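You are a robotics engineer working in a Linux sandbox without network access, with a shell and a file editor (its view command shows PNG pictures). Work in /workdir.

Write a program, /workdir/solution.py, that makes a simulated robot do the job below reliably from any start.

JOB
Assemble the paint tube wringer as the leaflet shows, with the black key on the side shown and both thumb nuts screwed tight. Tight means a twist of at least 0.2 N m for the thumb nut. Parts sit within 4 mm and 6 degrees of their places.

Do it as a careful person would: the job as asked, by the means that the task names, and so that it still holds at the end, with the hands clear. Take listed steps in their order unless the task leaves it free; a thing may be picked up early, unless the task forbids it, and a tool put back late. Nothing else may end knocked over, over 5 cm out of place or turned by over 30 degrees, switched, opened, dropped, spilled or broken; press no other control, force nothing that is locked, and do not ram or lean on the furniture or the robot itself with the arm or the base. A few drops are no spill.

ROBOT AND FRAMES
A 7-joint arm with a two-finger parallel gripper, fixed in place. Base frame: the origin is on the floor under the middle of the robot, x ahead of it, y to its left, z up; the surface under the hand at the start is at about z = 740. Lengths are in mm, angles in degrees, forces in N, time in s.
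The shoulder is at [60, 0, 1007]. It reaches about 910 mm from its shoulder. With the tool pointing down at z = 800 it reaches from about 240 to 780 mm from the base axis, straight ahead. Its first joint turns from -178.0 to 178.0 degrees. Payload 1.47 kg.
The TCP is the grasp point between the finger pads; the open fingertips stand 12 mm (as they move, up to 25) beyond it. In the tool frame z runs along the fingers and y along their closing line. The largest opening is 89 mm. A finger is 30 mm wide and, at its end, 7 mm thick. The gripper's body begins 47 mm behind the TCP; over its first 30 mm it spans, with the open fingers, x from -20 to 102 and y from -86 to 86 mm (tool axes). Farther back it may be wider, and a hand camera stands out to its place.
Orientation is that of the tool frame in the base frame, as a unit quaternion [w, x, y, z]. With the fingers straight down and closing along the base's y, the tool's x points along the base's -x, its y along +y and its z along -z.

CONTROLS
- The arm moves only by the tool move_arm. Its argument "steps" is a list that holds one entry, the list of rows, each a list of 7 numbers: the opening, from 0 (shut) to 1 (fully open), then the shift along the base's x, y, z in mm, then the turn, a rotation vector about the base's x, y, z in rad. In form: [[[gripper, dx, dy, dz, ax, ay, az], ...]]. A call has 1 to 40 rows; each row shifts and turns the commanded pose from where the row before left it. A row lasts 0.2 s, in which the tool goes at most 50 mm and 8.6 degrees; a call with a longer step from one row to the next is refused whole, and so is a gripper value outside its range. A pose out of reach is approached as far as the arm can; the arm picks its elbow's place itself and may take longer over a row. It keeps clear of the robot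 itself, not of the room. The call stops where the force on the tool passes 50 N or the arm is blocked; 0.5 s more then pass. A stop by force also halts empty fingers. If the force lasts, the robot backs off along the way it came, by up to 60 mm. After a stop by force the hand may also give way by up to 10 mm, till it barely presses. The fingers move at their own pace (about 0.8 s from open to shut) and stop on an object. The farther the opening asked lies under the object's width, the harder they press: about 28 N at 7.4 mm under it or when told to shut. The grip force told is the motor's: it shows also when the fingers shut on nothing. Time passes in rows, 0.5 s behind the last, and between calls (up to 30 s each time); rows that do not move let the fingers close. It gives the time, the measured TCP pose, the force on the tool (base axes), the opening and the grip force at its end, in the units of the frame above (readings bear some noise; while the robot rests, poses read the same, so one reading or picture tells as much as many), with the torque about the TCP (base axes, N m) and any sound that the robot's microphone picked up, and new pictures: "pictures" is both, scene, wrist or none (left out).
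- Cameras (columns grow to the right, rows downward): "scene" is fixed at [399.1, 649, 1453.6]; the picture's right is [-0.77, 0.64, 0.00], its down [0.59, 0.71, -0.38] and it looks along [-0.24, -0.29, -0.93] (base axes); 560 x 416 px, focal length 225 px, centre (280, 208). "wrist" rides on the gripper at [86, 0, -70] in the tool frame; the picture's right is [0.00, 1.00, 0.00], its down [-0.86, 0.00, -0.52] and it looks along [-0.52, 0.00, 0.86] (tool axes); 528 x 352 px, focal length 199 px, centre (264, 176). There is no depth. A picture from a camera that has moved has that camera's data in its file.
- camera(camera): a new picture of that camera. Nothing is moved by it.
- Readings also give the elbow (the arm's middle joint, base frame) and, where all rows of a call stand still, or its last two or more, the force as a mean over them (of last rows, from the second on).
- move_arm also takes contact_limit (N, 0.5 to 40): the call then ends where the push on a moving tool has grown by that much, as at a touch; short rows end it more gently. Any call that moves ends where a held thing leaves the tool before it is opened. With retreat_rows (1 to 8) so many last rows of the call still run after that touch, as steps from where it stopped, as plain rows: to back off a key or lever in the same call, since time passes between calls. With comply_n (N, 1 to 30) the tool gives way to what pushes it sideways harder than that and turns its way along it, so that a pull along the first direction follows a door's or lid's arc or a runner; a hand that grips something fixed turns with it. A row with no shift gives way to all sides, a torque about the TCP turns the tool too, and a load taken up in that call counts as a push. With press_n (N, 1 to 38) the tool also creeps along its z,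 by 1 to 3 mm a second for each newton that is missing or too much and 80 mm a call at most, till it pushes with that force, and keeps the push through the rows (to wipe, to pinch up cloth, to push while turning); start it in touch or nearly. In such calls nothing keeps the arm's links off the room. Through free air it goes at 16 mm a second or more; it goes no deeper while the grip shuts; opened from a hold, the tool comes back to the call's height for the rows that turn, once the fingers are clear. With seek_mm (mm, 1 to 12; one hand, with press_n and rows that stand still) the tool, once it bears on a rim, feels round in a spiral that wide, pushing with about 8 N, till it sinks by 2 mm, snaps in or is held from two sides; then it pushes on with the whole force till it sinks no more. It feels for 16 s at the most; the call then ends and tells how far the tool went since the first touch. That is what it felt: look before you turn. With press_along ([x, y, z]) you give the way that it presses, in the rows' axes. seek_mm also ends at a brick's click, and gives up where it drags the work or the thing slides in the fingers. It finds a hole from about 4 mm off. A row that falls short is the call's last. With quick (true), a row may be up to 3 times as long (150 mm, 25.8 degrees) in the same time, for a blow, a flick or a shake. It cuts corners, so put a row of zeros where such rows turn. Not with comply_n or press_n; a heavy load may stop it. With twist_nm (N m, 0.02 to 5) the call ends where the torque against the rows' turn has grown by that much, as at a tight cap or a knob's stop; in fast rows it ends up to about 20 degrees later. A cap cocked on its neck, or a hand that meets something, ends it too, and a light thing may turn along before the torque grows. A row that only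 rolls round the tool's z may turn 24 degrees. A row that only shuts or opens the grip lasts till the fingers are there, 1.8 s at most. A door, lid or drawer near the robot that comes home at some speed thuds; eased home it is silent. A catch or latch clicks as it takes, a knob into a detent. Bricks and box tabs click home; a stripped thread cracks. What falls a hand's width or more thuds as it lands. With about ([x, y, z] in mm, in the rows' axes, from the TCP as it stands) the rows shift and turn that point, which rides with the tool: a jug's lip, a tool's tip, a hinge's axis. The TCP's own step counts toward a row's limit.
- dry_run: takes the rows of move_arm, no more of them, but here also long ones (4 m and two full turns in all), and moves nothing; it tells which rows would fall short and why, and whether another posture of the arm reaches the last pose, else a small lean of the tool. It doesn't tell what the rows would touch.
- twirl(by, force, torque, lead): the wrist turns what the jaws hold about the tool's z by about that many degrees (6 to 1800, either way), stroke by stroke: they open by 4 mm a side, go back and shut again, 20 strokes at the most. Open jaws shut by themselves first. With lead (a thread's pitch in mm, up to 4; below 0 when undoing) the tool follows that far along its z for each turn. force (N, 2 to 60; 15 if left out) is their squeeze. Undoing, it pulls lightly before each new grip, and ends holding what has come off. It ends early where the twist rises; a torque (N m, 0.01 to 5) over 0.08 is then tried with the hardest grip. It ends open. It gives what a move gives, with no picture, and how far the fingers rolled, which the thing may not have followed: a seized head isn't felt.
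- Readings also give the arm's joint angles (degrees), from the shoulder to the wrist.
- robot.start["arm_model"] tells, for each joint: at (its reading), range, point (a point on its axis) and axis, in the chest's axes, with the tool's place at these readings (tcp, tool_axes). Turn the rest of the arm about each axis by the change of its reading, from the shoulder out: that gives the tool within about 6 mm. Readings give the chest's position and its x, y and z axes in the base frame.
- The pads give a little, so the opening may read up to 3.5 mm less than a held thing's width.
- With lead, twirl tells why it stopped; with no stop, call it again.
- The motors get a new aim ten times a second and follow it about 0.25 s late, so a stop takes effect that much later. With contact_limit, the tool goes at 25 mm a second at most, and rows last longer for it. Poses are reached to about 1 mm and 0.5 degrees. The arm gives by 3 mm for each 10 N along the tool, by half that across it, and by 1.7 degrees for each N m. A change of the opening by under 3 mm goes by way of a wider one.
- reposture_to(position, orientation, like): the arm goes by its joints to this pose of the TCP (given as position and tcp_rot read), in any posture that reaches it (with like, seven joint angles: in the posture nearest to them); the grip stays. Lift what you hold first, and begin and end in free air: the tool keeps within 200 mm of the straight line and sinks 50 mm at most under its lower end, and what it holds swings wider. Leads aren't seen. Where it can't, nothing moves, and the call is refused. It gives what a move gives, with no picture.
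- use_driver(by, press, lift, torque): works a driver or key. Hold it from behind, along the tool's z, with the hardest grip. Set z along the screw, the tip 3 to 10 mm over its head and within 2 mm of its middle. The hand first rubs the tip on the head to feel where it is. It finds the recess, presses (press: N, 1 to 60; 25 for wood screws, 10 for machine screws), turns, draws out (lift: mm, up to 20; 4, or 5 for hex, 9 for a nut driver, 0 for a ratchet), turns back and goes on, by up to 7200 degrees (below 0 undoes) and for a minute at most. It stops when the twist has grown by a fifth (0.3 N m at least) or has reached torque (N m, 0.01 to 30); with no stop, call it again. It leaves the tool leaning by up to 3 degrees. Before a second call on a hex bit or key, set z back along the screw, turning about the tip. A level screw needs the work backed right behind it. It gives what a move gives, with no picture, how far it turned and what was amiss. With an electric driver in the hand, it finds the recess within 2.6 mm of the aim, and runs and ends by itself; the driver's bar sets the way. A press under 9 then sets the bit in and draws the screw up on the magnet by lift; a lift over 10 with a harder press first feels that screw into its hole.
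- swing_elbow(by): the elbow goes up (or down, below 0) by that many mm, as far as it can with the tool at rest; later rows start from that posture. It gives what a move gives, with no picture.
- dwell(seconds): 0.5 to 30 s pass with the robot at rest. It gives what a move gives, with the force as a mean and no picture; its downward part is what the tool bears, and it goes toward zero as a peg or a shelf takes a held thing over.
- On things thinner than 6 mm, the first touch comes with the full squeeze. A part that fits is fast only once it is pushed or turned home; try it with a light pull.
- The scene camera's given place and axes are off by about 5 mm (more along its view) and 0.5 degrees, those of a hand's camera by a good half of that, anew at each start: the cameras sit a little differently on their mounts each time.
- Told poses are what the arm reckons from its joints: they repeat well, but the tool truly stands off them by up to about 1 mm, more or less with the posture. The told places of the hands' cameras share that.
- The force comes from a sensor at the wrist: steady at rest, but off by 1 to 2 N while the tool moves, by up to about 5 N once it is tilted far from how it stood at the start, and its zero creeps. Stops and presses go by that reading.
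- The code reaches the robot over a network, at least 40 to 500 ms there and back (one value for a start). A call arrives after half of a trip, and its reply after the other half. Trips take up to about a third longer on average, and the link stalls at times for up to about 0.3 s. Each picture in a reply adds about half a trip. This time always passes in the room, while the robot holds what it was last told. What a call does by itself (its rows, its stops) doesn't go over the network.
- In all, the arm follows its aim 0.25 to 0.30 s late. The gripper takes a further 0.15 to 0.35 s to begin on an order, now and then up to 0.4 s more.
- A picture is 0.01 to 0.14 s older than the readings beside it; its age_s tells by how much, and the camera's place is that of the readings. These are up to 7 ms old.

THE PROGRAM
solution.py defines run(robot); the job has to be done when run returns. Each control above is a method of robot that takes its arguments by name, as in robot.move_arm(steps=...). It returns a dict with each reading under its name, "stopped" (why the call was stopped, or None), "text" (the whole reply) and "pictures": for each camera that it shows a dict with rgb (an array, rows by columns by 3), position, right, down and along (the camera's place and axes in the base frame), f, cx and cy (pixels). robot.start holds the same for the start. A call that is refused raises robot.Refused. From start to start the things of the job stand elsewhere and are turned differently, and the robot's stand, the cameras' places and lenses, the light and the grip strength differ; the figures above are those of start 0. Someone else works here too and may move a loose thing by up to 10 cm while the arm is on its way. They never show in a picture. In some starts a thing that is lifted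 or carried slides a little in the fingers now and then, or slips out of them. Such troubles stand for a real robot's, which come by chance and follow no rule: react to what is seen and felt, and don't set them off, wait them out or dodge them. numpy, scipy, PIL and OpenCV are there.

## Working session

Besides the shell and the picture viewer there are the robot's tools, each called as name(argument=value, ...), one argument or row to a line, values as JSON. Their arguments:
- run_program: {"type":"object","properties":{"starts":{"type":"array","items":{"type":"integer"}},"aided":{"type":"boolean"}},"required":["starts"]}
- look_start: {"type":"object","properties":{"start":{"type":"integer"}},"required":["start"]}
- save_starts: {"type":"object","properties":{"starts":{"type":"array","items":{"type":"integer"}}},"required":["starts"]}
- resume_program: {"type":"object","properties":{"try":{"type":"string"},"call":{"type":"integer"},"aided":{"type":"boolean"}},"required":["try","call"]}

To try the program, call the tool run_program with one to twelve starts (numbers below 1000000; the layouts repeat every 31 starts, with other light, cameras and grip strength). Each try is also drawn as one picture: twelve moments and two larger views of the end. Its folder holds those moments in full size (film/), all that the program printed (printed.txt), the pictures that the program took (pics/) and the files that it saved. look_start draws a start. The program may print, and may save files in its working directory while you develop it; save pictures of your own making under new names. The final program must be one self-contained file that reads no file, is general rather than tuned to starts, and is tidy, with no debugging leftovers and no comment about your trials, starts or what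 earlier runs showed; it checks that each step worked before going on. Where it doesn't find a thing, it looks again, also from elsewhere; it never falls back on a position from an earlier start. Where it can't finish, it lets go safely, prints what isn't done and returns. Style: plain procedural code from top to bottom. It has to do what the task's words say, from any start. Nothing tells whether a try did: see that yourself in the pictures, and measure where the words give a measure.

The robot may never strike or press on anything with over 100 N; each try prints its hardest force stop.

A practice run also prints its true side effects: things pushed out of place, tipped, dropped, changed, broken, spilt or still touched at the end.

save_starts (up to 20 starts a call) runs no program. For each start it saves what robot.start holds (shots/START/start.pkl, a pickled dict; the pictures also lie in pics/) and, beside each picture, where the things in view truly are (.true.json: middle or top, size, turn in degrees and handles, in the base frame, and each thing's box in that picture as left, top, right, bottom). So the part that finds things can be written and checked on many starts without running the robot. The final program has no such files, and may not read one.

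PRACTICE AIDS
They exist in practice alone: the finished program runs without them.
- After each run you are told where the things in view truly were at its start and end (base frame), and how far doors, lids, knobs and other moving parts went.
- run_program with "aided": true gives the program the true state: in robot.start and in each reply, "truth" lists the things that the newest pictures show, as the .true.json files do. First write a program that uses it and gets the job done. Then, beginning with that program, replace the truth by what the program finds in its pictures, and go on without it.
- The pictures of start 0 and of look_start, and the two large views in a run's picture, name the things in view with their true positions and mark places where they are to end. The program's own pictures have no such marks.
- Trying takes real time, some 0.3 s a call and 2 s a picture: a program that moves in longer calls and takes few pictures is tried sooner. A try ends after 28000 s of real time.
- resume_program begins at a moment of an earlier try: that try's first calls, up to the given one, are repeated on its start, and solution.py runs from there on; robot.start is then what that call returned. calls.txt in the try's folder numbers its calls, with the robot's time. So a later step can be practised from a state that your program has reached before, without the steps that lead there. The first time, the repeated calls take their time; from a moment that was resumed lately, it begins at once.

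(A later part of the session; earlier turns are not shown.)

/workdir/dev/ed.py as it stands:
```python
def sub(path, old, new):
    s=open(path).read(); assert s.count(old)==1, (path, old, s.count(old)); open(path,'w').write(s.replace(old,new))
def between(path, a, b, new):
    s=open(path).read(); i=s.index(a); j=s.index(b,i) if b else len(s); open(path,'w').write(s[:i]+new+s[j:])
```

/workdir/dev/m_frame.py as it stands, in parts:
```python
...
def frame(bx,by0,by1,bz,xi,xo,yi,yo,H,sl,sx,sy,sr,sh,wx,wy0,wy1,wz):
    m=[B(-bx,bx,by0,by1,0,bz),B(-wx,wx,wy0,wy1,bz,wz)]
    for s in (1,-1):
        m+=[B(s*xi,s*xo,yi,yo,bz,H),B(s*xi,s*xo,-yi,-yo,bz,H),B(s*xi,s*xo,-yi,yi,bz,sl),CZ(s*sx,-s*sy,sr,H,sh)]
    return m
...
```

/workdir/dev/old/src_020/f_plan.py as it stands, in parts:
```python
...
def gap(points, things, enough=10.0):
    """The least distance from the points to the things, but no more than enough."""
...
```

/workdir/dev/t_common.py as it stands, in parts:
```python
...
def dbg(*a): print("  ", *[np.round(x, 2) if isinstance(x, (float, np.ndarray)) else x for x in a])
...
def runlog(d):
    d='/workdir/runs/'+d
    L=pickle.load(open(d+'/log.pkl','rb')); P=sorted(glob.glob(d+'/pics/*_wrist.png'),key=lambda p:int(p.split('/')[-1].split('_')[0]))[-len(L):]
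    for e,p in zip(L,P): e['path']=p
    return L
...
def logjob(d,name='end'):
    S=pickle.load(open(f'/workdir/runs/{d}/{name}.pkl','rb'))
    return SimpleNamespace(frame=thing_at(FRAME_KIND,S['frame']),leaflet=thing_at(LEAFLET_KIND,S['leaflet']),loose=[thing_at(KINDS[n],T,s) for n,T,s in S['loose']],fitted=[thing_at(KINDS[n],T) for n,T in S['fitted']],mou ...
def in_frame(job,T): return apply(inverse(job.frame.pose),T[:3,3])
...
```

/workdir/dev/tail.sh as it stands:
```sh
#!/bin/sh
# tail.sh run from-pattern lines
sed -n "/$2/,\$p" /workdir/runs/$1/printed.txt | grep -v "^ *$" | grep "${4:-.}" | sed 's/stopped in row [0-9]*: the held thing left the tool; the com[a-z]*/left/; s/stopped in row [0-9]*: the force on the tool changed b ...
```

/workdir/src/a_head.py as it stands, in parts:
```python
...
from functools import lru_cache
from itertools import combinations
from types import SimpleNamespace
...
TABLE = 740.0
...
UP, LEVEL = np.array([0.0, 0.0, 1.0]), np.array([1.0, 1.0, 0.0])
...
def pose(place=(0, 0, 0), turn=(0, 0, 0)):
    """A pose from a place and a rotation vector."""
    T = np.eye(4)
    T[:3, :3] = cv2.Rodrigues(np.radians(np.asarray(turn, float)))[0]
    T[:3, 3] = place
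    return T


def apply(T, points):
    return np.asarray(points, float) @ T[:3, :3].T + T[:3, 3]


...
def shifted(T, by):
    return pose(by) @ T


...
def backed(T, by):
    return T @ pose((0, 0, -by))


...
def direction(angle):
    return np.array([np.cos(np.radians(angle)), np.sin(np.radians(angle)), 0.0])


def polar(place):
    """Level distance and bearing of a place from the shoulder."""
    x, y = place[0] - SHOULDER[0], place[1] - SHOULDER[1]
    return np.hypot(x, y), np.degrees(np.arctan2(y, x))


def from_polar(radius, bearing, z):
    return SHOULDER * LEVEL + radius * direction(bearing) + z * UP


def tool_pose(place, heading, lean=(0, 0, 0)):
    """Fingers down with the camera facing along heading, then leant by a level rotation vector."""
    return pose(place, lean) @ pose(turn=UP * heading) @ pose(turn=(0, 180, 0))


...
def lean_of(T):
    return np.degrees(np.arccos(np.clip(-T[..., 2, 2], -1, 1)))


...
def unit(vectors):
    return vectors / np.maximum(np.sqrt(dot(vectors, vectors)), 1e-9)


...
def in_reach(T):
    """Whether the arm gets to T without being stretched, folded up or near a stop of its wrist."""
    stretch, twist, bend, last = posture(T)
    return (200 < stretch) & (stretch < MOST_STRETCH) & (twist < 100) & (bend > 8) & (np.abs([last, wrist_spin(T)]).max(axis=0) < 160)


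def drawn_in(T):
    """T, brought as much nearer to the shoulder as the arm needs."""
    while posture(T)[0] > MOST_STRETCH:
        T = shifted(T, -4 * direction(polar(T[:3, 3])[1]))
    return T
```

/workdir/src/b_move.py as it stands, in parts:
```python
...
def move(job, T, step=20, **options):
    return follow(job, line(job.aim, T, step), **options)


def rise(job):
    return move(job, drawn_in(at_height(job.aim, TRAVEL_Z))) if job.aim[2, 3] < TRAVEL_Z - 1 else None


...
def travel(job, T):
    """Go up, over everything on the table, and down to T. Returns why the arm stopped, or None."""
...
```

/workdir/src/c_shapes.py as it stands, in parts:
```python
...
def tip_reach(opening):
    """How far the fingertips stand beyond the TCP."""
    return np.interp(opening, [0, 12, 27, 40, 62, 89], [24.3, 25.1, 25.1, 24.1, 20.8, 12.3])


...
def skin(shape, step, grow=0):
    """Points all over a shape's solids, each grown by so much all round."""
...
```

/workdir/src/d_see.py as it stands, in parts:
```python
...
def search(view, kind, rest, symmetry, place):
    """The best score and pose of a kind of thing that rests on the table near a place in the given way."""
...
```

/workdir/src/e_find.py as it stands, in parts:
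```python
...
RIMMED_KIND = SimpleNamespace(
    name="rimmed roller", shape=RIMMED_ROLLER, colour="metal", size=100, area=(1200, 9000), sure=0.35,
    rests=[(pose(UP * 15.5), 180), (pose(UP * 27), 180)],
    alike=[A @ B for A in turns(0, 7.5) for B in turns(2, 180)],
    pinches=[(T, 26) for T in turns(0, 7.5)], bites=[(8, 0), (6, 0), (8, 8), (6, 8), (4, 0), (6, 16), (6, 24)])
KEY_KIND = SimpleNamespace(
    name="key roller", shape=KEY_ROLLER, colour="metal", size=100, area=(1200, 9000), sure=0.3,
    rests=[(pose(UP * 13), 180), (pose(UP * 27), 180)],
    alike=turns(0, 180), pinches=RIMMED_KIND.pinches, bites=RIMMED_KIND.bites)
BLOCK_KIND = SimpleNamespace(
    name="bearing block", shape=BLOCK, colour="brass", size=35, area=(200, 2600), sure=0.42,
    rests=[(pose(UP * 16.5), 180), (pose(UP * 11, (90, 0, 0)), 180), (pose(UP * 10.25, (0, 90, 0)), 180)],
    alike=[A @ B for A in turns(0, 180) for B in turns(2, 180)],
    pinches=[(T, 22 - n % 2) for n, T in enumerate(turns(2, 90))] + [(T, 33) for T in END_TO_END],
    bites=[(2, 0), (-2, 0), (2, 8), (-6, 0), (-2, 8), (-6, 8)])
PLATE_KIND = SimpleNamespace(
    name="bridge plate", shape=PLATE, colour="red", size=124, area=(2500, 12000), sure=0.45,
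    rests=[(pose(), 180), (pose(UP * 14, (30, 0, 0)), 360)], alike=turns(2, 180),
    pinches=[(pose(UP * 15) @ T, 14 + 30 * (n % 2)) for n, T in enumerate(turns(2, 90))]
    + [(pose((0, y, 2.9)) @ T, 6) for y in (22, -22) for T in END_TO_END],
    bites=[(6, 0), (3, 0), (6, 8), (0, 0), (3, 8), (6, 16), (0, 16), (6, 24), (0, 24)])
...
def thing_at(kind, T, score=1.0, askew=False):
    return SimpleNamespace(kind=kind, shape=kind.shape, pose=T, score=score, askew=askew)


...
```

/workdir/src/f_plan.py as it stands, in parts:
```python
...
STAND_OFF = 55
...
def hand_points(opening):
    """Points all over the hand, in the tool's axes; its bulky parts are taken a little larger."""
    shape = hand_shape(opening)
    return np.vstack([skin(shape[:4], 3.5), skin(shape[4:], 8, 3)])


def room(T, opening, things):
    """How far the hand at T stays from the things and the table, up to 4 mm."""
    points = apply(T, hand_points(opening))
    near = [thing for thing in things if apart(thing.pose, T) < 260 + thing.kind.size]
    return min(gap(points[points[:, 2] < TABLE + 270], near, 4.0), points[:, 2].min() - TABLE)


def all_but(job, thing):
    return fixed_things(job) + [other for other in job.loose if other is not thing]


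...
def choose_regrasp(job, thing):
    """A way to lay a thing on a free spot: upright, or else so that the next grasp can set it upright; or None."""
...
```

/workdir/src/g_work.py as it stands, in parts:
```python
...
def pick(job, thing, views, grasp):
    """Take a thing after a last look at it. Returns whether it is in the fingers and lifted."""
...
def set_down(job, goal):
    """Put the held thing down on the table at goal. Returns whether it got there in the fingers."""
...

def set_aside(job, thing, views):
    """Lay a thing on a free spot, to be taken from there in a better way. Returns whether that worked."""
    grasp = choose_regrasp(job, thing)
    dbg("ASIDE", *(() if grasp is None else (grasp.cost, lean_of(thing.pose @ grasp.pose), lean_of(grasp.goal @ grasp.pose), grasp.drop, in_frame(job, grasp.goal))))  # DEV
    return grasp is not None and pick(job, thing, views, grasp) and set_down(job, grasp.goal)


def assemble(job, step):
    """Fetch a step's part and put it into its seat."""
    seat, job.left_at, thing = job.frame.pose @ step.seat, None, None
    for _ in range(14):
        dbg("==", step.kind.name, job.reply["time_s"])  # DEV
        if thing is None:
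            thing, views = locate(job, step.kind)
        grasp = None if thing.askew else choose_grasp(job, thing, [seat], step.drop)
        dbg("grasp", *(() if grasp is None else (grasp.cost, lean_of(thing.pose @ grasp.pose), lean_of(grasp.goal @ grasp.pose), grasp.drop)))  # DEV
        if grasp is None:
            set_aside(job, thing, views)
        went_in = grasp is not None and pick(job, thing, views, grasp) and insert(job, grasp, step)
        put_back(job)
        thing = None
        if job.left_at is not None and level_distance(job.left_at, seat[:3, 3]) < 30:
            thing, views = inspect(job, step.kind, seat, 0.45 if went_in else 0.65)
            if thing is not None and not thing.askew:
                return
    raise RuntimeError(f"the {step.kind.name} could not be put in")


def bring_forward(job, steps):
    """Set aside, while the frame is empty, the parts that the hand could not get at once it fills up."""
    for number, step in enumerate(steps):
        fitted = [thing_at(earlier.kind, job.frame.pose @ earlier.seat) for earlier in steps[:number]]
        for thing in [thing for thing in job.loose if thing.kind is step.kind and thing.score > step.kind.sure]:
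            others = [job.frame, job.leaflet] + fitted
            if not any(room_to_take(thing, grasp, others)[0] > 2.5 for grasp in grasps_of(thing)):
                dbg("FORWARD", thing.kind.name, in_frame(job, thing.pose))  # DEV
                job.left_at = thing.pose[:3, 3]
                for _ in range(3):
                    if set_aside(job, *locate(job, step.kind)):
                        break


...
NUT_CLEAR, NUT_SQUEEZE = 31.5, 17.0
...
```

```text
truly, at the start (base frame, mm): rimmed roller middle [134.0, 609.0, 767.0], turned -76.0 degrees; key roller middle [211.0, 615.0, 767.0], turned -76.0 degrees; bearing block middle [480.0, 439.0, 756.0], turned -155.0 degrees; bearing block middle [252.0, 486.0, 756.0], turned -139.0 degrees; bridge plate middle [611.0, 421.0, 752.0], turned 63.0 degrees; thumb nut middle [521.0, 579.0, 747.0], turned -6.0 degrees; thumb nut middle [470.0, 322.0, 747.0], turned -43.0 degrees
truly, at the end (base frame, mm): rimmed roller middle [368.0, 547.0, 775.0], turned -45.0 degrees; key roller middle [379.0, 539.0, 801.0], turned -45.0 degrees; bridge plate middle [369.0, 547.0, 852.0], turned 135.0 degrees; thumb nut middle [393.0, 499.0, 853.0], turned -23.0 degrees; thumb nut middle [346.0, 594.0, 853.0], turned -36.0 degrees; roller cradle middle [171.0, 618.0, 754.0], turned -76.0 degrees; leaflet middle [548.0, 786.0, 873.0], turned -42.0 degrees; lake canvas middle [51.0, 851.0, 751.0], turned 45.0 degrees; mountain canvas middle [109.0, 909.0, 751.0], turned -135.0 degrees; cloud canvas middle [-7.0, 793.0, 751.0], turned -45.0 degrees
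                                                                                                                                                                                                                                                                                                                                                                                                                                                                                                                                                                                                                                                                                                                                                                                                                                                                                                                                                                                                                                                                                                                                                                                                                                                                                                                                                                                                                                                                                                                                                                                                                                                                                                                                                                                                                                                                                                                                                                                                                                                                                                                                                                                                                                                                                                                                                                                                                                                                                                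                                                           
END fitted 7 t 1355.2 real 2061 cpu 252

start 42: the program ran to its end; ended at 1493 s after 546 calls; force stops 0; side effects: none; picture: runs/028_start42/film.png
truly, at the start (base frame, mm): rimmed roller middle [164.0, 631.0, 767.0], turned -67.0 degrees; key roller middle [239.0, 649.0, 767.0], turned -67.0 degrees; bearing block middle [493.0, 260.0, 756.0], turned 79.0 degrees; bearing block middle [308.0, 429.0, 756.0], turned 108.0 degrees; bridge plate middle [600.0, 479.0, 752.0], turned -136.0 degrees; thumb nut middle [534.0, 599.0, 747.0], turned -71.0 degrees; thumb nut middle [492.0, 416.0, 747.0], turned 77.0 degrees
truly, at the end (base frame, mm): rimmed roller middle [441.0, 547.0, 775.0], turned -45.0 degrees; key roller middle [449.0, 537.0, 801.0], turned -45.0 degrees; bearing block middle [404.0, 582.0, 822.0], turned -45.0 degrees; bearing block middle [475.0, 512.0, 822.0], turned 135.0 degrees; bridge plate middle [554.0, 596.0, 754.0], turned -54.0 degrees; thumb nut middle [433.0, 352.0, 747.0], turned 111.0 degrees; thumb nut middle [493.0, 416.0, 747.0], turned 77.0 degrees; leaflet middle [630.0, 773.0, 873.0], turned -39.0 degrees; roller cradle middle [199.0, 646.0, 754.0], turned -67.0 degrees
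                                                                                                                                                                                                                                                                                                                                                                                                                                                                                                                                                                                                                                                                                                                                                                                                                                                                                                                                                                                                                                                                                                                                                                                                                                                                                                                                                                                                                                                                                                                                                                                                                                                                                                                                                                                                                                                                                                                                                                                                                                                                                                                                                                                                                                                                                                                                                                                                                                                                                                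                                                           
END fitted 4 t 1492.5 real 2276 cpu 408

start 45: the program ran to its end; ended at 1279 s after 450 calls; force stops 0; side effects: none; picture: runs/028_start45/film.png
truly, at the start (base frame, mm): rimmed roller middle [233.0, 709.0, 767.0], turned -61.0 degrees; key roller middle [306.0, 734.0, 767.0], turned -61.0 degrees; bearing block middle [347.0, 323.0, 756.0], turned 4.0 degrees; bearing block middle [540.0, 279.0, 756.0], turned 127.0 degrees; bridge plate middle [586.0, 463.0, 752.0], turned 89.0 degrees; thumb nut middle [307.0, 600.0, 747.0], turned -106.0 degrees; thumb nut middle [521.0, 219.0, 747.0], turned 115.0 degrees
truly, at the end (base frame, mm): rimmed roller middle [406.0, 512.0, 775.0], turned -45.0 degrees; key roller middle [413.0, 502.0, 801.0], turned -45.0 degrees; bearing block middle [440.0, 476.0, 822.0], turned -45.0 degrees; bearing block middle [370.0, 547.0, 822.0], turned 135.0 degrees; bridge plate middle [557.0, 572.0, 752.0], turned -170.0 degrees; thumb nut middle [307.0, 600.0, 747.0], turned -106.0 degrees; thumb nut middle [521.0, 219.0, 747.0], turned 115.0 degrees; roller cradle middle [265.0, 728.0, 754.0], turned -61.0 degrees; leaflet middle [591.0, 764.0, 873.0], turned -46.0 degrees
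                                                                                                                                                                                                                                                                                                                                                                                                                                                                                                                                                                                                                                                                                                                                                                                                                                                                                                                                                                                                                                                                                                                                                                                                                                                                                                                                                                                                                                                                                                                                                                                                                                                                                                                                                                                                                                                                                                                                                                                                                                                                                                                                                                                                                                                                                                                                                                                                                                                                                                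                                                           
END fitted 4 t 1278.8 real 2073 cpu 376

start 46: the program ran to its end; ended at 1680 s after 607 calls; force stops 0; side effects: none; picture: runs/028_start46/film.png
truly, at the start (base frame, mm): rimmed roller middle [234.0, 651.0, 767.0], turned -59.0 degrees; key roller middle [306.0, 679.0, 767.0], turned -59.0 degrees; bearing block middle [316.0, 298.0, 756.0], turned 30.0 degrees; bearing block middle [481.0, 567.0, 756.0], turned 42.0 degrees; bridge plate middle [507.0, 463.0, 752.0], turned -115.0 degrees; thumb nut middle [491.0, 268.0, 747.0], turned 68.0 degrees; thumb nut middle [281.0, 378.0, 747.0], turned 31.0 degrees; cloud canvas middle [-7.0, 723.0, 751.0], turned -45.0 degrees
truly, at the end (base frame, mm): rimmed roller middle [368.0, 476.0, 775.0], turned -45.0 degrees; key roller middle [379.0, 467.0, 801.0], turned -45.0 degrees; bearing block middle [334.0, 512.0, 822.0], turned 134.0 degrees; bridge plate middle [369.0, 477.0, 852.0], turned -45.0 degrees; thumb nut middle [346.0, 523.0, 853.0], turned 82.0 degrees; thumb nut middle [393.0, 429.0, 853.0], turned 5.0 degrees; roller cradle middle [267.0, 670.0, 754.0], turned -58.0 degrees; leaflet middle [479.0, 762.0, 873.0], turned -43.0 degrees; lake canvas middle [51.0, 781.0, 751.0], turned 45.0 degrees; mountain canvas middle [109.0, 839.0, 751.0], turned -135.0 degrees; cloud canvas middle [-7.0, 723.0, 751.0], turned -45.0 degrees
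                                                                                                                                                                                                                                                                                                                                                                                                                                                                                                                                                                                                                                                                                                                                                                                                                                                                                                                                                                                                                                                                                                                                                                                                                                                                                                                                                                                                                                                                                                                                                                                                                                                                                                                                                                                                                                                                                                                                                                                                                                                                                                                                                                                                                                                                                                                                                                                                                                                                                                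                                                           
END fitted 7 t 1679.9 real 2674 cpu 498

start 47: the program ran to its end; ended at 1506 s after 548 calls; force stops 0; side effects: none; picture: runs/028_start47/film.png
truly, at the start (base frame, mm): rimmed roller middle [87.0, 646.0, 767.0], turned -65.0 degrees; key roller middle [162.0, 666.0, 767.0], turned -65.0 degrees; bearing block middle [558.0, 347.0, 756.0], turned -130.0 degrees; bearing block middle [396.0, 372.0, 756.0], turned -69.0 degrees; bridge plate middle [481.0, 566.0, 752.0], turned 131.0 degrees; thumb nut middle [252.0, 304.0, 747.0], turned 150.0 degrees; thumb nut middle [496.0, 401.0, 747.0], turned 104.0 degrees
truly, at the end (base frame, mm): rimmed roller middle [334.0, 512.0, 775.0], turned 135.0 degrees; key roller middle [344.0, 501.0, 801.0], turned -45.0 degrees; bridge plate middle [335.0, 512.0, 852.0], turned 135.0 degrees; thumb nut middle [311.0, 559.0, 853.0], turned 131.0 degrees; thumb nut middle [358.0, 464.0, 853.0], turned 95.0 degrees; roller cradle middle [116.0, 661.0, 754.0], turned -67.0 degrees; leaflet middle [621.0, 680.0, 873.0], turned -46.0 degrees; lake canvas middle [15.0, 816.0, 751.0], turned 45.0 degrees; mountain canvas middle [73.0, 874.0, 751.0], turned -135.0 degrees; cloud canvas middle [-43.0, 758.0, 751.0], turned -45.0 degrees
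                                                                                                                                                                                                                                                                                                                                                                                                                                                                                                                                                                                                                                                                                                                                                                                                                                                                                                                                                                                                                                                                                                                                                                                                                                                                                                                                                                                                                                                                                                                                                                                                                                                                                                                                                                                                                                                                                                                                                                                                                                                                                                                                                                                                                                                                                                                                                                                                                                                                                                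                                                           
END fitted 7 t 1505.7 real 2332 cpu 307

start 48: the program ran to its end; ended at 1241 s after 496 calls; force stops 0; side effects: none; picture: runs/028_start48/film.png
truly, at the start (base frame, mm): rimmed roller middle [175.0, 634.0, 767.0], turned -50.0 degrees; key roller middle [242.0, 672.0, 767.0], turned -50.0 degrees; bearing block middle [446.0, 405.0, 756.0], turned 58.0 degrees; bearing block middle [465.0, 240.0, 756.0], turned -60.0 degrees; bridge plate middle [579.0, 412.0, 752.0], turned 71.0 degrees; thumb nut middle [376.0, 372.0, 747.0], turned -110.0 degrees; thumb nut middle [292.0, 300.0, 747.0], turned 33.0 degrees; roller cradle middle [204.0, 658.0, 754.0], turned -50.0 degrees; leaflet middle [457.0, 742.0, 873.0], turned -51.0 degrees
truly, at the end (base frame, mm): bridge plate middle [298.0, 476.0, 852.0], turned 135.0 degrees; blank canvas middle [773.0, 101.0, 793.0], turned -45.0 degrees; canvas block middle [773.0, 101.0, 762.0], turned -45.0 degrees
                                                                                                                                                                                                                                                                                                                                                                                                                                                                                                                                                                                                                                                                                                                                                                                                                                                                                                                                                                                                                                                                                                                                                                                                                                                                                                                                                                     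                                                                                                                                                                                                                                                                                                                                                                                                                                                                                                                                                                                                                                                                                                                                                                                                                                                                                                                                                                                                                                                                                                                                                                                      
END fitted 6 t 1241.0 real 2029 cpu 274

start 49: the program ran to its end; ended at 1857 s after 780 calls; force stops 0; side effects: wr block1 was dropped, not set down; wr lower was dropped, not set down; picture: runs/028_start49/film.png
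truly, at the start (base frame, mm): rimmed roller middle [236.0, 596.0, 767.0], turned -75.0 degrees; key roller middle [313.0, 604.0, 767.0], turned -75.0 degrees; bearing block middle [467.0, 463.0, 756.0], turned 132.0 degrees; bearing block middle [610.0, 233.0, 756.0], turned 3.0 degrees; bridge plate middle [441.0, 137.0, 752.0], turned -17.0 degrees; thumb nut middle [576.0, 326.0, 747.0], turned 101.0 degrees; thumb nut middle [493.0, 406.0, 747.0], turned -74.0 degrees; roller cradle middle [273.0, 606.0, 754.0], turned -75.0 degrees
truly, at the end (base frame, mm): rimmed roller middle [370.0, 405.0, 775.0], turned -45.0 degrees; key roller middle [378.0, 396.0, 801.0], turned -45.0 degrees; bridge plate middle [369.0, 406.0, 852.0], turned -45.0 degrees; thumb nut middle [346.0, 453.0, 853.0], turned -27.0 degrees; thumb nut middle [393.0, 358.0, 853.0], turned -97.0 degrees; roller cradle middle [273.0, 606.0, 754.0], turned -75.0 degrees; leaflet middle [554.0, 680.0, 873.0], turned -47.0 degrees; lake canvas middle [51.0, 710.0, 751.0], turned 45.0 degrees; mountain canvas middle [109.0, 768.0, 751.0], turned -135.0 degrees; cloud canvas middle [-7.0, 652.0, 751.0], turned -45.0 degrees
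                                                                                                                                                                                                                                                                                                                                                                                                                                                                                                                                                                                                                                                                                                                                                                                                                                                                                                                                                                                                                                                                                                                                                                                                                                                                                                                                                                                                                                                                                                                                                                                                                                                                                                                                                                                                                                                                                                                                                                                                                                                                                                                                                                                                                                                                                                                                                                                                                                                                                                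                                                           
END fitted 6 t 1856.8 real 2678 cpu 352

start 50: the program ran to its end; ended at 1342 s after 536 calls; force stops 0; side effects: none; picture: runs/028_start50/film.png
truly, at the start (base frame, mm): rimmed roller middle [469.0, 568.0, 767.0], turned -88.0 degrees; key roller middle [546.0, 558.0, 767.0], turned -88.0 degrees; bearing block middle [563.0, 202.0, 756.0], turned -109.0 degrees; bearing block middle [690.0, 466.0, 756.0], turned 40.0 degrees; bridge plate middle [643.0, 150.0, 752.0], turned 95.0 degrees; thumb nut middle [414.0, 150.0, 747.0], turned 70.0 degrees; thumb nut middle [635.0, 352.0, 747.0], turned 176.0 degrees
truly, at the end (base frame, mm): rimmed roller middle [549.0, 326.0, 775.0], turned -90.0 degrees; key roller middle [547.0, 312.0, 801.0], turned -90.0 degrees; bearing block middle [548.0, 276.0, 822.0], turned 90.0 degrees; bridge plate middle [548.0, 326.0, 852.0], turned 90.0 degrees; thumb nut middle [565.0, 375.0, 853.0], turned 63.0 degrees; thumb nut middle [531.0, 275.0, 853.0], turned -101.0 degrees; roller cradle middle [511.0, 569.0, 754.0], turned -87.0 degrees; leaflet middle [857.0, 329.0, 873.0], turned -90.0 degrees; lake canvas middle [538.0, 766.0, 751.0], turned 0.0 degrees; mountain canvas middle [620.0, 766.0, 751.0], turned 180.0 degrees; cloud canvas middle [456.0, 766.0, 751.0], turned -90.0 degrees
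                                                                                                                                                                                                                                                                                                                                                                                                                                                                                                                                                                                                                                                                                                                                                                                                                                                                                                                                                                                                                                                                                                                                                                                                                                                                                                                                                                                                                                                                                                                                                                                                                                                                                                                                                                                                                                                                                                                                                                                                                                                                                                                                                                                                                                                                                                                                                                                                                                                                                                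                                                           
END fitted 7 t 1342.2 real 1914 cpu 179

start 51: the program ran to its end; ended at 1402 s after 553 calls; force stops 0; side effects: none; picture: runs/028_start51/film.png
truly, at the start (base frame, mm): rimmed roller middle [102.0, 637.0, 767.0], turned -11.0 degrees; key roller middle [129.0, 709.0, 767.0], turned -11.0 degrees; bearing block middle [356.0, 350.0, 756.0], turned -160.0 degrees; bearing block middle [349.0, 407.0, 756.0], turned -154.0 degrees; bridge plate middle [593.0, 483.0, 752.0], turned 176.0 degrees; thumb nut middle [405.0, 562.0, 747.0], turned -66.0 degrees; thumb nut middle [91.0, 495.0, 747.0], turned 86.0 degrees
truly, at the end (base frame, mm): rimmed roller middle [299.0, 547.0, 775.0], turned -45.0 degrees; key roller middle [307.0, 538.0, 801.0], turned -45.0 degrees; bridge plate middle [298.0, 547.0, 852.0], turned 135.0 degrees; thumb nut middle [322.0, 499.0, 853.0], turned -87.0 degrees; thumb nut middle [276.0, 594.0, 853.0], turned 152.0 degrees; roller cradle middle [108.0, 675.0, 754.0], turned -11.0 degrees; leaflet middle [460.0, 807.0, 873.0], turned -36.0 degrees; lake canvas middle [-20.0, 851.0, 751.0], turned 45.0 degrees; mountain canvas middle [38.0, 909.0, 751.0], turned -135.0 degrees; cloud canvas middle [-78.0, 793.0, 751.0], turned -45.0 degrees
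                                                                                                                                                                                                                                                                                                                                                                                                                                                                                                                                                                                                                                                                                                                                                                                                                                                                                                                                                                                                                                                                                                                                                                                                                                                                                                                                                                                                                                                                                                                                                                                                                                                                                                                                                                                                                                                                                                                                                                                                                                                                                                                                                                                                                                                                                                                                                                                                                                                                                                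                                                           
END fitted 7 t 1401.3 real 2082 cpu 223
```

```bash
cd /workdir; for d in runs/028*; do echo "$d $(grep -c LOST $d/printed.txt) $(grep Stopped $d/printed.txt | cut -c1-70)"; done; for s in 39 42 45; do echo "# $s"; sh dev/tail.sh 028_start$s "saved s4" 9 "LOST\|ASIDE\|stock\|BLOCK\|pre "; done
```

```text
runs/028_start38 7 
runs/028_start39 4 Stopped: the bridge plate could not be put in. Not fitted: bridge plat
runs/028_start40 2 Stopped: the key roller could not be put in. Not fitted: key roller, b
runs/028_start41 6 
runs/028_start42 6 Stopped: the bridge plate could not be put in. Not fitted: bridge plat
runs/028_start45 3 Stopped: the bridge plate could not be put in. Not fitted: bridge plat
runs/028_start46 7 
runs/028_start47 8 
runs/028_start48 6 Stopped: no thumb nut was found. Not fitted: thumb nut.
runs/028_start49 10 Stopped: a thumb nut could not be screwed tight. Not fitted: thumb nut
runs/028_start50 8 
runs/028_start51 6 
# 39
 stock bri 0.84 (155 69 -0 t0);
 pre None 0.76 [-0.05 -0.31 -0.02 -0. -0.01 0.25]
 LOST 0.0 None [ -0.33 0.46 167.33] 724.4
 stock thu 0.90 (-22 152 7 t0); bri* 0.83 (48 91 22 t138) ERR1/t139;
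 stock thu 0.86 (-22 152 7 t0); bri* 0.85 (48 91 23 t138) ERR0/t139;
 ASIDE
 stock thu 0.87 (-22 152 7 t0); bri* 0.83 (48 91 22 t138) ERR1/t139;
 stock thu 0.85 (-22 152 7 t0); bri* 0.84 (48 91 22 t138) ERR1/t139;
 ASIDE
# 42
 stock thu 0.84 (130 -55 7 t0); bri 0.83 (161 66 -0 t0);
 pre None 0.67 [-0.94 -0.76 -0.17 0.02 -0.01 0.42]
 LOST 0.0 None [ 8.12 0.53 169.26] 793.2
 stock thu 0.79 (130 -55 7 t0); bri* 0.74 (48 123 22 t140) ERR1/t139;
 stock
 stock bri* 0.72 (47 123 23 t139) ERR1/t139;
 ASIDE
 stock thu 0.81 (130 -56 7 t0); bri* 0.77 (48 123 22 t140) ERR1/t139;
 stock bri* 0.76 (47 123 22 t139) ERR1/t139;
# 45
 stock bri 0.80 (162 94 -0 t0);
 pre None 0.8 [-0.19 -0.12 0.02 -0.03 -0.01 0.07]
 LOST 0.0 None [ -0.73 0.1 169.35] 593.9
 stock bri* 0.81 (65 150 23 t180) ERR1/t180; thu 0.67 (-133 -7 7 t0);
 stock bri* 0.89 (65 150 23 t179) ERR1/t180;
 ASIDE
 stock thu 0.74 (-133 -7 7 t0); bri* 0.74 (65 150 23 t179) ERR1/t180;
 stock bri* 0.87 (65 150 24 t179) ERR1/t180;
 ASIDE
```

```bash
cd /workdir && echo "# 40"; sh dev/tail.sh 028_start40 "saved s1" 12 "LOST\|ASIDE\|stock\|BLOCK\|pre \|sits"; echo "# 48"; sh dev/tail.sh 028_start48 "saved s6" 10 "LOST\|ASIDE\|stock\|BLOCK\|pre \|sits"; echo "# 49";  sh dev/tail.sh 028_start49 "saved s6" 30 "LOST\|ASIDE\|stock\|BLOCK\|pre \|sits\|twirl\|lowered"
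```

```text
# 40
 stock key 0.69 (-206 -78 27 t0) ERR14/t0; cra 0.50 (-187 -111 1 t0);
 pre None 0.65 [ 0.73 -0.01 -0.03 0.01 0.04 -0.01]
 LOST 0.0 None [-22.51 -4.69 159.12] 467.3
 sits 0.45 [ 1.35 -3.93 -3.61 0.21 1.96 0.25] TRUE [-135.7 53.6 -47. ] {'yaw': -106.0, 'tilt': 26}
 stock bea 0.86 (10 141 16 t0); thu 0.75 (-24 85 7 t180); key 0.54 (-141 -47 13 t30) ERR14/t26;
 stock thu 0.84 (-24 85 7 t180); cra 0.69 (-198 -115 1 t0); key 0.54 (-140 -47 13 t15) ERR13/t26;
 ASIDE
 sits 0.42 [-4.46 2.9 -1.14 0.08 0.63 0.94] TRUE [-135.7 53.6 -47. ] {'yaw': -106.0, 'tilt': 26}
 stock bea 0.84 (10 141 16 t0); thu 0.72 (-24 85 7 t180); key 0.52 (-141 -47 13 t15) ERR13/t26;
 stock thu 0.85 (-24 85 7 t180); cra 0.70 (-198 -115 1 t0); key 0.54 (-141 -48 13 t30) ERR13/t26;
 ASIDE
 sits 0.45 [ 1.22 -3.34 -2.16 0.1 0.96 0.69] TRUE [-135.7 53.6 -47. ] {'yaw': -106.0, 'tilt': 26}
# 48
 stock
 stock
 stock cra 0.54 (-218 69 1 t0);
 stock
 stock cra 0.59 (-218 69 1 t0);
 stock
 stock
 stock
 stock
 stock
# 49
 stock thu 0.68 (203 90 7 t0);
 pre None 0.75 [ 0.1 0.69 0.02 0. -0. -0. ]
 LOST 0.0 left [-28.83 27.83 162.29] 1382.7
 sits 0.08 [-0.87 -0.46 -0.01 -0. -0.28 -0. ] TRUE [ 47.3 -94.7 -6.5] {'yaw': -97.0, 'tilt': 0}
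 stock thu 0.67 (53 64 7 t180);
 ASIDE 7.48 7.5 7.5 1.0 [180. 100. 7.]
 pre None 0.68 [-1.61 -0.07 0.03 -0. 0. -0. ]
 LOST 0.0 None [181.74 103.99 60.93] 1456.7
 stock thu 0.58 (161 98 7 t180);
 ASIDE 24.24 52.5 37.5 6.0 [200. 20. 12.5]
 pre None 0.69 [-0.06 -0.8 0.03 0. -0. -0. ]
 stock thu 0.80 (199 21 13 t90);
 pre None 0.86 [-0.15 -0.88 0. 0. -0. 1.47]
 lowered [0 0] None [-1.38 0.61 0.34] [-2.0, -1.1, 4.5]
 sits 0.74 [ 0.7 0.11 0.67 0.01 -0.17 0. ] TRUE [ 0.3 0.3 -0.5] {'yaw': -165.0, 'tilt': 0}
 twirl 0.3 None 50.0 -37.1
 twirl 0.26 None 50.0 -35.1
 twirl 0.23 None 50.0 -33.4
 twirl 0.23 None 50.0 -32.2
 sits 0.77 [ 0.45 -0.12 5.12 0.06 -0.17 0. ] TRUE [0.3 0.3 4. ] {'yaw': -29.0, 'tilt': 0}
 twirl 0.3 None 50.0 -31.5
 twirl 0.26 None 50.0 -31.5
 twirl 0.23 None 50.0 -31.4
 twirl 0.23 None 50.0 -30.9
 sits 0.73 [ 0.6 0.06 2.03 -0.02 -0.39 -0. ] TRUE [0.3 0.3 1. ] {'yaw': -135.0, 'tilt': 0}
 twirl 0.3 None 50.0 -30.5
 twirl 0.26 None 50.0 -31.1
 twirl 0.23 None 50.0 -30.4
 twirl 0.23 None 50.0 -30.2
 sits 0.79 [ 0.62 -0.02 1.72 0.01 -0.17 0. ] TRUE [0.3 0.3 0. ] {'yaw': -27.0, 'tilt': 0}
```

```bash
cd /workdir && sh dev/tail.sh 028_start49 "saved s6" 40 "stroke\|frame\|shut" | tail -22; sh dev/tail.sh 028_start48 "saved s5" 40 "LOST\|stock thu\|==\|saved\|sits" | cut -c1-120 | head -16; python3 - <<'E'
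exec(open('/workdir/dev/t_common.py').read())
L=runlog('028_start48'); job=logjob('028_start48'); last=None
for e in L:
    s=[in_frame(job,pose(t['centre'])).round().tolist() for t in e['truth'] if t['name']=='thumb nut']
    for p in s:
        if p!=last and e['t']>600 and p[2]<100: print(e['t'],e['tag'],p); last=p
E
```

```text
 shut 25.5 0.82 [-0.65 0.02 -0.87 -0.12 -0.07 0.04] TRUE [-0.2 -1.3 0.7] {'tilt': 1}
 shut 26.0 0.81 [-0.48 0.06 0.29 0. -0.06 -0.02] TRUE [0.4 0.2 1. ] {'tilt': 180}
 shut 25.5 0.73 [ 0.29 -0.1 -0.46 -0.4 0.16 0.01] TRUE [0.4 0.9 0.9] {'tilt': 180}
 shut 25.2 0.81 [-0.3 -0.11 -0.4 0.5 0.21 0.05] TRUE [1.4 0.6 0.9] {'tilt': 90}
 frame 0.69 [ 0.78 -1.42 0.1 -0. 0. -0.1 ]
 frame 0.61 [ 0.82 -0.78 -0.15 -0.01 0. 0.06]
 stroke None 140.0 25.2 [-1.0, 5.0, -0.2] [-49.18 17.29 140.02]
 stroke stopped in row 6: the torque grew by the amount asked; the c -60.1 26.0 [-0.8, 1.4, 0.3] [-49.41 17.15 140.63]
 frame 0.63 [ 1.01 -0.91 0.02 -0. 0. 0.01]
 stroke None 141.9 26.0 [-1.8, 2.4, -0.3] [-49.02 17.27 139.7 ]
 stroke None 149.7 26.0 [-0.1, -0.3, 2.7] [-49.04 17.24 140.2 ]
 stroke None 149.8 26.0 [0.5, 4.6, -0.1] [-49.32 17.38 138.8 ]
 stroke stopped in row 6: the torque grew by the amount asked; the c -56.5 26.0 [0.1, -0.3, -0.3] [-49.46 17.19 139.2 ]
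 frame 0.69 [ 0.73 -0.63 -0.17 -0.01 -0.01 0.01]
 stroke stopped in row 4: the torque grew by the amount asked; the c -98.0 25.5 [-1.3, 0.8, -0.2] [-49.56 16.97 139.49]
saved s5 788.8
 == thumb nut 788.8
 stock thu 0.84 (120 -129 7 t0); thu 0.72 (128 -19 7 t0);
 LOST 0.0 None [ 65.83 -17.05 162.87] 829.4
 sits 0.15 [ 0.13 -1.49 -0.04 0.03 0.24 -0. ] TRUE [ -29.8 -128.4 -112.5] {'yaw': 33.0, 'tilt': 0}
 == thumb nut 841.0
 stock thu 0.75 (120 -129 7 t0);
 stock thu 0.76 (120 -129 7 t0);
 sits 0.74 [ 0.03 -0.31 -0.39 -0.13 -0.58 -0.01] TRUE [ 0.2 0.6 -0.5] {'yaw': 33.0, 'tilt': 0}
 sits 0.82 [-0.03 -0.11 0. -0.08 0.4 0. ] TRUE [0.2 0.6 0. ] {'yaw': 8.0, 'tilt': 0}
saved s6 1033.2
 == thumb nut 1033.2
saved end 1241.0
603.3 look_round [128.0, -19.0, 7.0]
603.3 look_round [120.0, -129.0, 7.0]
614.1 pick [128.0, -19.0, 7.0]
614.1 pick [120.0, -129.0, 7.0]
622.6 pick [128.0, -19.0, 7.0]
622.6 pick [120.0, -129.0, 7.0]
625.4 pick [128.0, -19.0, 7.0]
625.4 pick [120.0, -129.0, 7.0]
638.3 look_round [128.0, -19.0, 7.0]
638.3 look_round [120.0, -129.0, 7.0]
642.6 look_round [128.0, -19.0, 7.0]
642.6 look_round [120.0, -129.0, 7.0]
647.8 look_round [128.0, -19.0, 7.0]
647.8 look_round [120.0, -129.0, 7.0]
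667.2 pick [128.0, -19.0, 7.0]
667.2 pick [120.0, -129.0, 7.0]
675.6 pick [128.0, -19.0, 7.0]
675.6 pick [120.0, -129.0, 7.0]
678.4 pick [128.0, -19.0, 7.0]
678.4 pick [120.0, -129.0, 7.0]
684.0 insert [128.0, -19.0, 7.0]
684.0 insert [120.0, -129.0, 7.0]
697.0 inspect [128.0, -19.0, 7.0]
697.0 inspect [120.0, -129.0, 7.0]
710.8 look_round [128.0, -19.0, 7.0]
710.8 look_round [120.0, -129.0, 7.0]
716.6 look_round [128.0, -19.0, 7.0]
716.6 look_round [120.0, -129.0, 7.0]
722.5 pick [128.0, -19.0, 7.0]
722.5 pick [120.0, -129.0, 7.0]
734.5 pick [128.0, -19.0, 7.0]
734.5 pick [120.0, -129.0, 7.0]
746.0 look_round [128.0, -19.0, 7.0]
746.0 look_round [120.0, -129.0, 7.0]
749.7 look_round [128.0, -19.0, 7.0]
749.7 look_round [120.0, -129.0, 7.0]
752.7 look_round [128.0, -19.0, 7.0]
752.7 look_round [120.0, -129.0, 7.0]
759.2 pick [128.0, -19.0, 7.0]
759.2 pick [120.0, -129.0, 7.0]
765.2 pick [128.0, -19.0, 7.0]
765.2 pick [120.0, -129.0, 7.0]
768.1 pick [128.0, -19.0, 7.0]
768.1 pick [120.0, -129.0, 7.0]
788.8 inspect [128.0, -19.0, 7.0]
788.8 inspect [120.0, -129.0, 7.0]
794.1 look_round [128.0, -19.0, 7.0]
794.1 look_round [120.0, -129.0, 7.0]
798.1 look_round [128.0, -19.0, 7.0]
798.1 look_round [120.0, -129.0, 7.0]
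802.2 look_round [128.0, -19.0, 7.0]
802.2 look_round [120.0, -129.0, 7.0]
813.1 pick [128.0, -19.0, 7.0]
813.1 pick [120.0, -129.0, 7.0]
821.7 pick [128.0, -19.0, 7.0]
821.7 pick [120.0, -129.0, 7.0]
824.5 pick [128.0, -19.0, 54.0]
824.5 pick [120.0, -129.0, 7.0]
841.0 inspect [378.0, 333.0, 4.0]
841.0 inspect [120.0, -129.0, 7.0]
858.4 look_round [378.0, 333.0, 4.0]
858.4 look_round [120.0, -129.0, 7.0]
894.8 pick [119.0, -128.0, 54.0]
916.9 inspect [378.0, 333.0, 4.0]
```

```bash
cd /workdir && grep -h "twirl" runs/022*/printed.txt runs/028*/printed.txt | awk '{$NF=""; $(NF-1)=int($(NF-1)/10)*10; print}' | sort | uniq -c; python3 - <<'E'
import glob,re
for f in sorted(glob.glob('/workdir/runs/02[28]*/printed.txt')):
    out=[];n=0
    for l in open(f):
        if 'stroke' in l: n+=1; last=l
        elif 'twirl' in l and n: out.append('%d(%s z%s)'%(n,re.search(r'row (\d+)',last).group(1),last.split()[-1].strip(']') or last.split()[-2])); n=0
    print(f.split('/')[-2],*out,end=' | ')
E
grep -h -A3 "twirl" runs/014*/printed.txt | cut -c1-400 | head -20
```

```text
      8 twirl 0.23 None 50 
      1 twirl 0.23 the twist at the wrist rose to the torque asked for 0 
      1 twirl 0.23 the twist at the wrist rose to the torque asked for 10 
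      1 twirl 0.23 the twist at the wrist rose to the torque asked for 30 
      7 twirl 0.26 None 50 
      3 twirl 0.26 the twist at the wrist rose to the torque asked for 0 
      3 twirl 0.26 the twist at the wrist rose to the torque asked for 10 
      3 twirl 0.26 the twist at the wrist rose to the torque asked for 20 
     16 twirl 0.3 None 50 
      7 twirl 0.3 the twist at the wrist rose to the torque asked for 10 
      5 twirl 0.3 the twist at the wrist rose to the torque asked for 20 
     12 twirl 0.3 the twist at the wrist rose to the torque asked for 30 
022_start16 8(6 z139.98) 8(5 z140.66) | 022_start17 8(6 z141.08) 8(6 z139.48) | 022_start18 | 022_start19 8(6 z139.54) 1(2 z139.87) 8(5 z139.94) | 022_start20 8(6 z140.22) 8(6 z139.55) | 022_start21 8(6 z140.08) 8(6 z140.07) | 022_start22 8(6 z139.83) 8(5 z139.94) | 022_start23 8(6 z139.58) 8(6 z138.92) | 022_start24 8(6 z139.86) 8(7 z140.4) | 022_start25 8(6 z139.69) 8(6 z140.36) | 022_start26 8(6 z140.16) 8(6 z139.34) | 022_start9 8(5 z139.69) 8(5 z138.39) | 028_start38 8(5 z139.94) 8(6 z139.73) | 028_start39 | 028_start40 | 028_start41 8(6 z139.63) 8(6 z140.05) | 028_start42 | 028_start45 | 028_start46 8(5 z139.42) 8(6 z139.58) | 028_start47 8(6 z139.84) 8(6 z139.74) | 028_start48 8(6 z139.71) | 028_start49 8(5 z140.26) 2(6 z140.63) 4(6 z139.2) 1(4 z139.49) | 028_start50 8(6 z140.33) 8(6 z139.07) | 028_start51 8(6 z140.75) 8(6 z140.6) | 
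```

```bash
cd /workdir && cat > dev/t41.py <<'E'
exec(open('/workdir/dev/t_common.py').read())
job=logjob('026_start0'); job.loose=[]
for r in (380,430,480,530,580,650):
    out=[]
    for yaw in range(0,360,30):
        T=pose(from_polar(r,-10,TABLE),UP*(yaw-10))@pose(UP*22.7,(139,0,0)); th=thing_at(PLATE_KIND,T)
        out.append(int(choose_regrasp(job,th) is not None))
    print(r,out,flush=True)
E
OMP_NUM_THREADS=1 timeout 500 python3 dev/t41.py
```

```text
380 [1, 1, 1, 1, 1, 1, 1, 1, 1, 0, 1, 1]
430 [1, 1, 1, 1, 1, 1, 1, 1, 1, 0, 1, 1]
480 [1, 1, 1, 0, 1, 1, 1, 1, 1, 0, 1, 1]
530 [1, 1, 0, 0, 0, 1, 1, 1, 1, 0, 1, 1]
580 [1, 1, 0, 0, 0, 1, 1, 1, 1, 0, 1, 1]
650 [1, 0, 0, 0, 0, 0, 1, 1, 1, 0, 1, 1]
```

```bash
cd /workdir && python3 - <<'E'
exec(open('dev/ed.py').read())
s=open('src/f_plan.py').read().rstrip('\n')+'''


def choose_push(job, thing):
    """A way to push a thing with the shut fingers to where it is freer or nearer.

    Returns the tool's pose to begin at and the shift; None if there is no way.
    """
    others, core = all_but(job, thing), apply(thing.pose, skin(thing.shape, 4, -2))
    middle, shifts = core.mean(axis=0), []
    for angle in range(0, 360, 15):
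        for length in range(10, 151, 10):
            shift = length * direction(angle)
            if gap(core + shift, others) == 0:
                break
            if length % 50 == 0:
                shifts.append((0.3 * abs(polar(middle + shift)[0] - 430) - gap(core + shift, others, 50), shift, angle))
    tip = middle * LEVEL + UP * max(middle[2] - 8, TABLE + 3)
    leans = [(0, 0, 0)] + [size * direction(angle) for size in (20, 40) for angle in range(0, 360, 45)]
    for _, shift, angle in sorted(shifts, key=first):
        for lean, heading in product(leans, (angle + 90, angle - 90, angle, angle + 180)):
            T = backed(tool_pose(tip, heading, lean), tip_reach(0))
            T = shifted(T, UP * max(TABLE + 2.5 - apply(T, hand_points(0))[:, 2].min(), 0))
            while room(T, 0, [thing]) < 2.4:
                T = shifted(T, -5 * direction(angle))
            way = [backed(T, STAND_OFF), backed(T, 25)] + [shifted(T, part * shift) for part in np.linspace(0, 1, 8)]
            if in_reach(np.array(way)).all() and all(room(P, 0, others) > 2 for P in way) and room(way[1], 0, [thing]) > 2:
                return T, shift
    return None


'''
open('src/f_plan.py','w').write(s)
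sub('src/a_head.py','import combinations','import combinations, product')
between('src/g_work.py','def set_aside','def assemble','''def push_aside(job, thing):
    """Push a thing that cannot be taken where it lies some way along the table."""
    way = choose_push(job, thing)
    if way is None:
        raise RuntimeError(f"the hand cannot get at a {thing.kind.name}")
    T, shift = way
    dbg("PUSH", in_frame(job, T), lean_of(T), shift @ job.frame.pose[:3, :3])  # DEV
    rise(job)
    job.grip = 0.0
    stop = travel(job, backed(T, STAND_OFF)) or move(job, T, 5, contact_limit=4) or move(job, shifted(T, shift), 5, contact_limit=15)
    dbg("pushed", stop, job.reply["ft_force"])  # DEV
    job.left_at = thing.pose[:3, 3] + (job.tool - T)[:3, 3] * LEVEL
    move(job, shifted(job.aim, -4 * unit(shift)))
    move(job, drawn_in(backed(job.aim, 45)), 15)


def set_aside(job, thing, views):
    """Get a thing to a free spot, to be taken from there in a better way. Returns whether it was put down there."""
    grasp = choose_regrasp(job, thing)
    dbg("ASIDE", *(() if grasp is None else (grasp.cost, lean_of(thing.pose @ grasp.pose), lean_of(grasp.goal @ grasp.pose), grasp.drop, in_frame(job, grasp.goal))))  # DEV
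    if grasp is None:
        push_aside(job, thing)
    return grasp is not None and pick(job, thing, views, grasp) and set_down(job, grasp.goal)


''')
sub('src/g_work.py','''    for _ in range(3):
        job.grip = (NUT_CLEAR + 3)''','''    for _ in range(7):
        job.grip = (NUT_CLEAR + 3)''')
E
cat > dev/t42.py <<'E'
exec(open('/workdir/dev/t_common.py').read())
for n,kind in (('028_start39',PLATE_KIND),('028_start42',PLATE_KIND),('028_start45',PLATE_KIND),('028_start40',KEY_KIND),('026_start28',BLOCK_KIND),('026_start29',BLOCK_KIND),('026_start2',RIMMED_KIND),('026_start0',PLATE_KIND)):
    job=logjob(n); th=[t for t in job.loose if t.kind is kind][0]; print(n,kind.name)
    for i in range(5):
        t0=time.time(); g=choose_regrasp(job,th); t1=time.time()
        if g: print('   regrasp',in_frame(job,th.pose).round(),round(t1-t0)); break
        w=choose_push(job,th); print('  ',in_frame(job,th.pose).round(),round(polar(th.pose[:3,3])[0]),w and (round(lean_of(w[0])),(w[1]@job.frame.pose[:3,:3]).round()),round(t1-t0),round(time.time()-t1),flush=True)
        if not w: break
        th.pose=shifted(th.pose,w[1]*.95)
E
OMP_NUM_THREADS=1 timeout 570 python3 dev/t42.py
```

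```text
028_start39 bridge plate
   [47. 91. 22.] 700 (0, array([150.,  -0.,  -0.])) 2 1
   [190.  91.  22.] 700 (20, array([  -0., -150.,   -0.])) 2 0
   [190. -51.  22.] 558 (0, array([  39., -145.,   -0.])) 1 0
   regrasp [ 227. -189.   22.] 1
028_start42 bridge plate
   [ 47. 123.  23.] 782 (20, array([50.,  0., -0.])) 3 2
   [ 95. 123.  23.] 779 (40, array([130., -75.,  -0.])) 2 1
   [218.  52.  23.] 714 (20, array([  39., -145.,   -0.])) 2 0
   [255. -86.  23.] 586 (0, array([   0., -100.,   -0.])) 2 0
   [ 255. -181.   23.] 494 (0, array([ 106., -106.,   -0.])) 3 0
028_start45 bridge plate
   [ 65. 150.  24.] 757 (20, array([130., -75.,  -0.])) 2 0
   [188.  79.  24.] 688 (20, array([   0., -150.,   -0.])) 2 0
   [188. -63.  24.] 546 (0, array([-26., -97.,  -0.])) 2 0
   [ 164. -155.   24.] 452 (0, array([ 106., -106.,   -0.])) 2 0
   [ 265. -256.   24.] 379 (0, array([100.,   0.,  -0.])) 2 0
028_start40 key roller
   [-140.  -47.   13.] 661 (20, array([ 50., -86.,  -0.])) 10 1
   regrasp [ -93. -130.   13.] 1
026_start28 bearing block
   regrasp [ 65. 201.  11.] 2
026_start29 bearing block
   regrasp [38. 60. 10.] 12
026_start2 rimmed roller
   [-90. -60.  20.] 492 None 66 4
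026_start0 bridge plate
   [ 28. 144.  22.] 654 (20, array([-145.,  -39.,    0.])) 2 0
   [-109.  108.   22.] 619 (0, array([-87., -50.,   0.])) 1 0
   [-192.   60.   22.] 589 (0, array([-50.,   0.,   0.])) 1 0
   [-239.   60.   22.] 603 (0, array([50., -0., -0.])) 1 0
   [-192.   60.   22.] 589 (0, array([-50.,   0.,   0.])) 1 0
```

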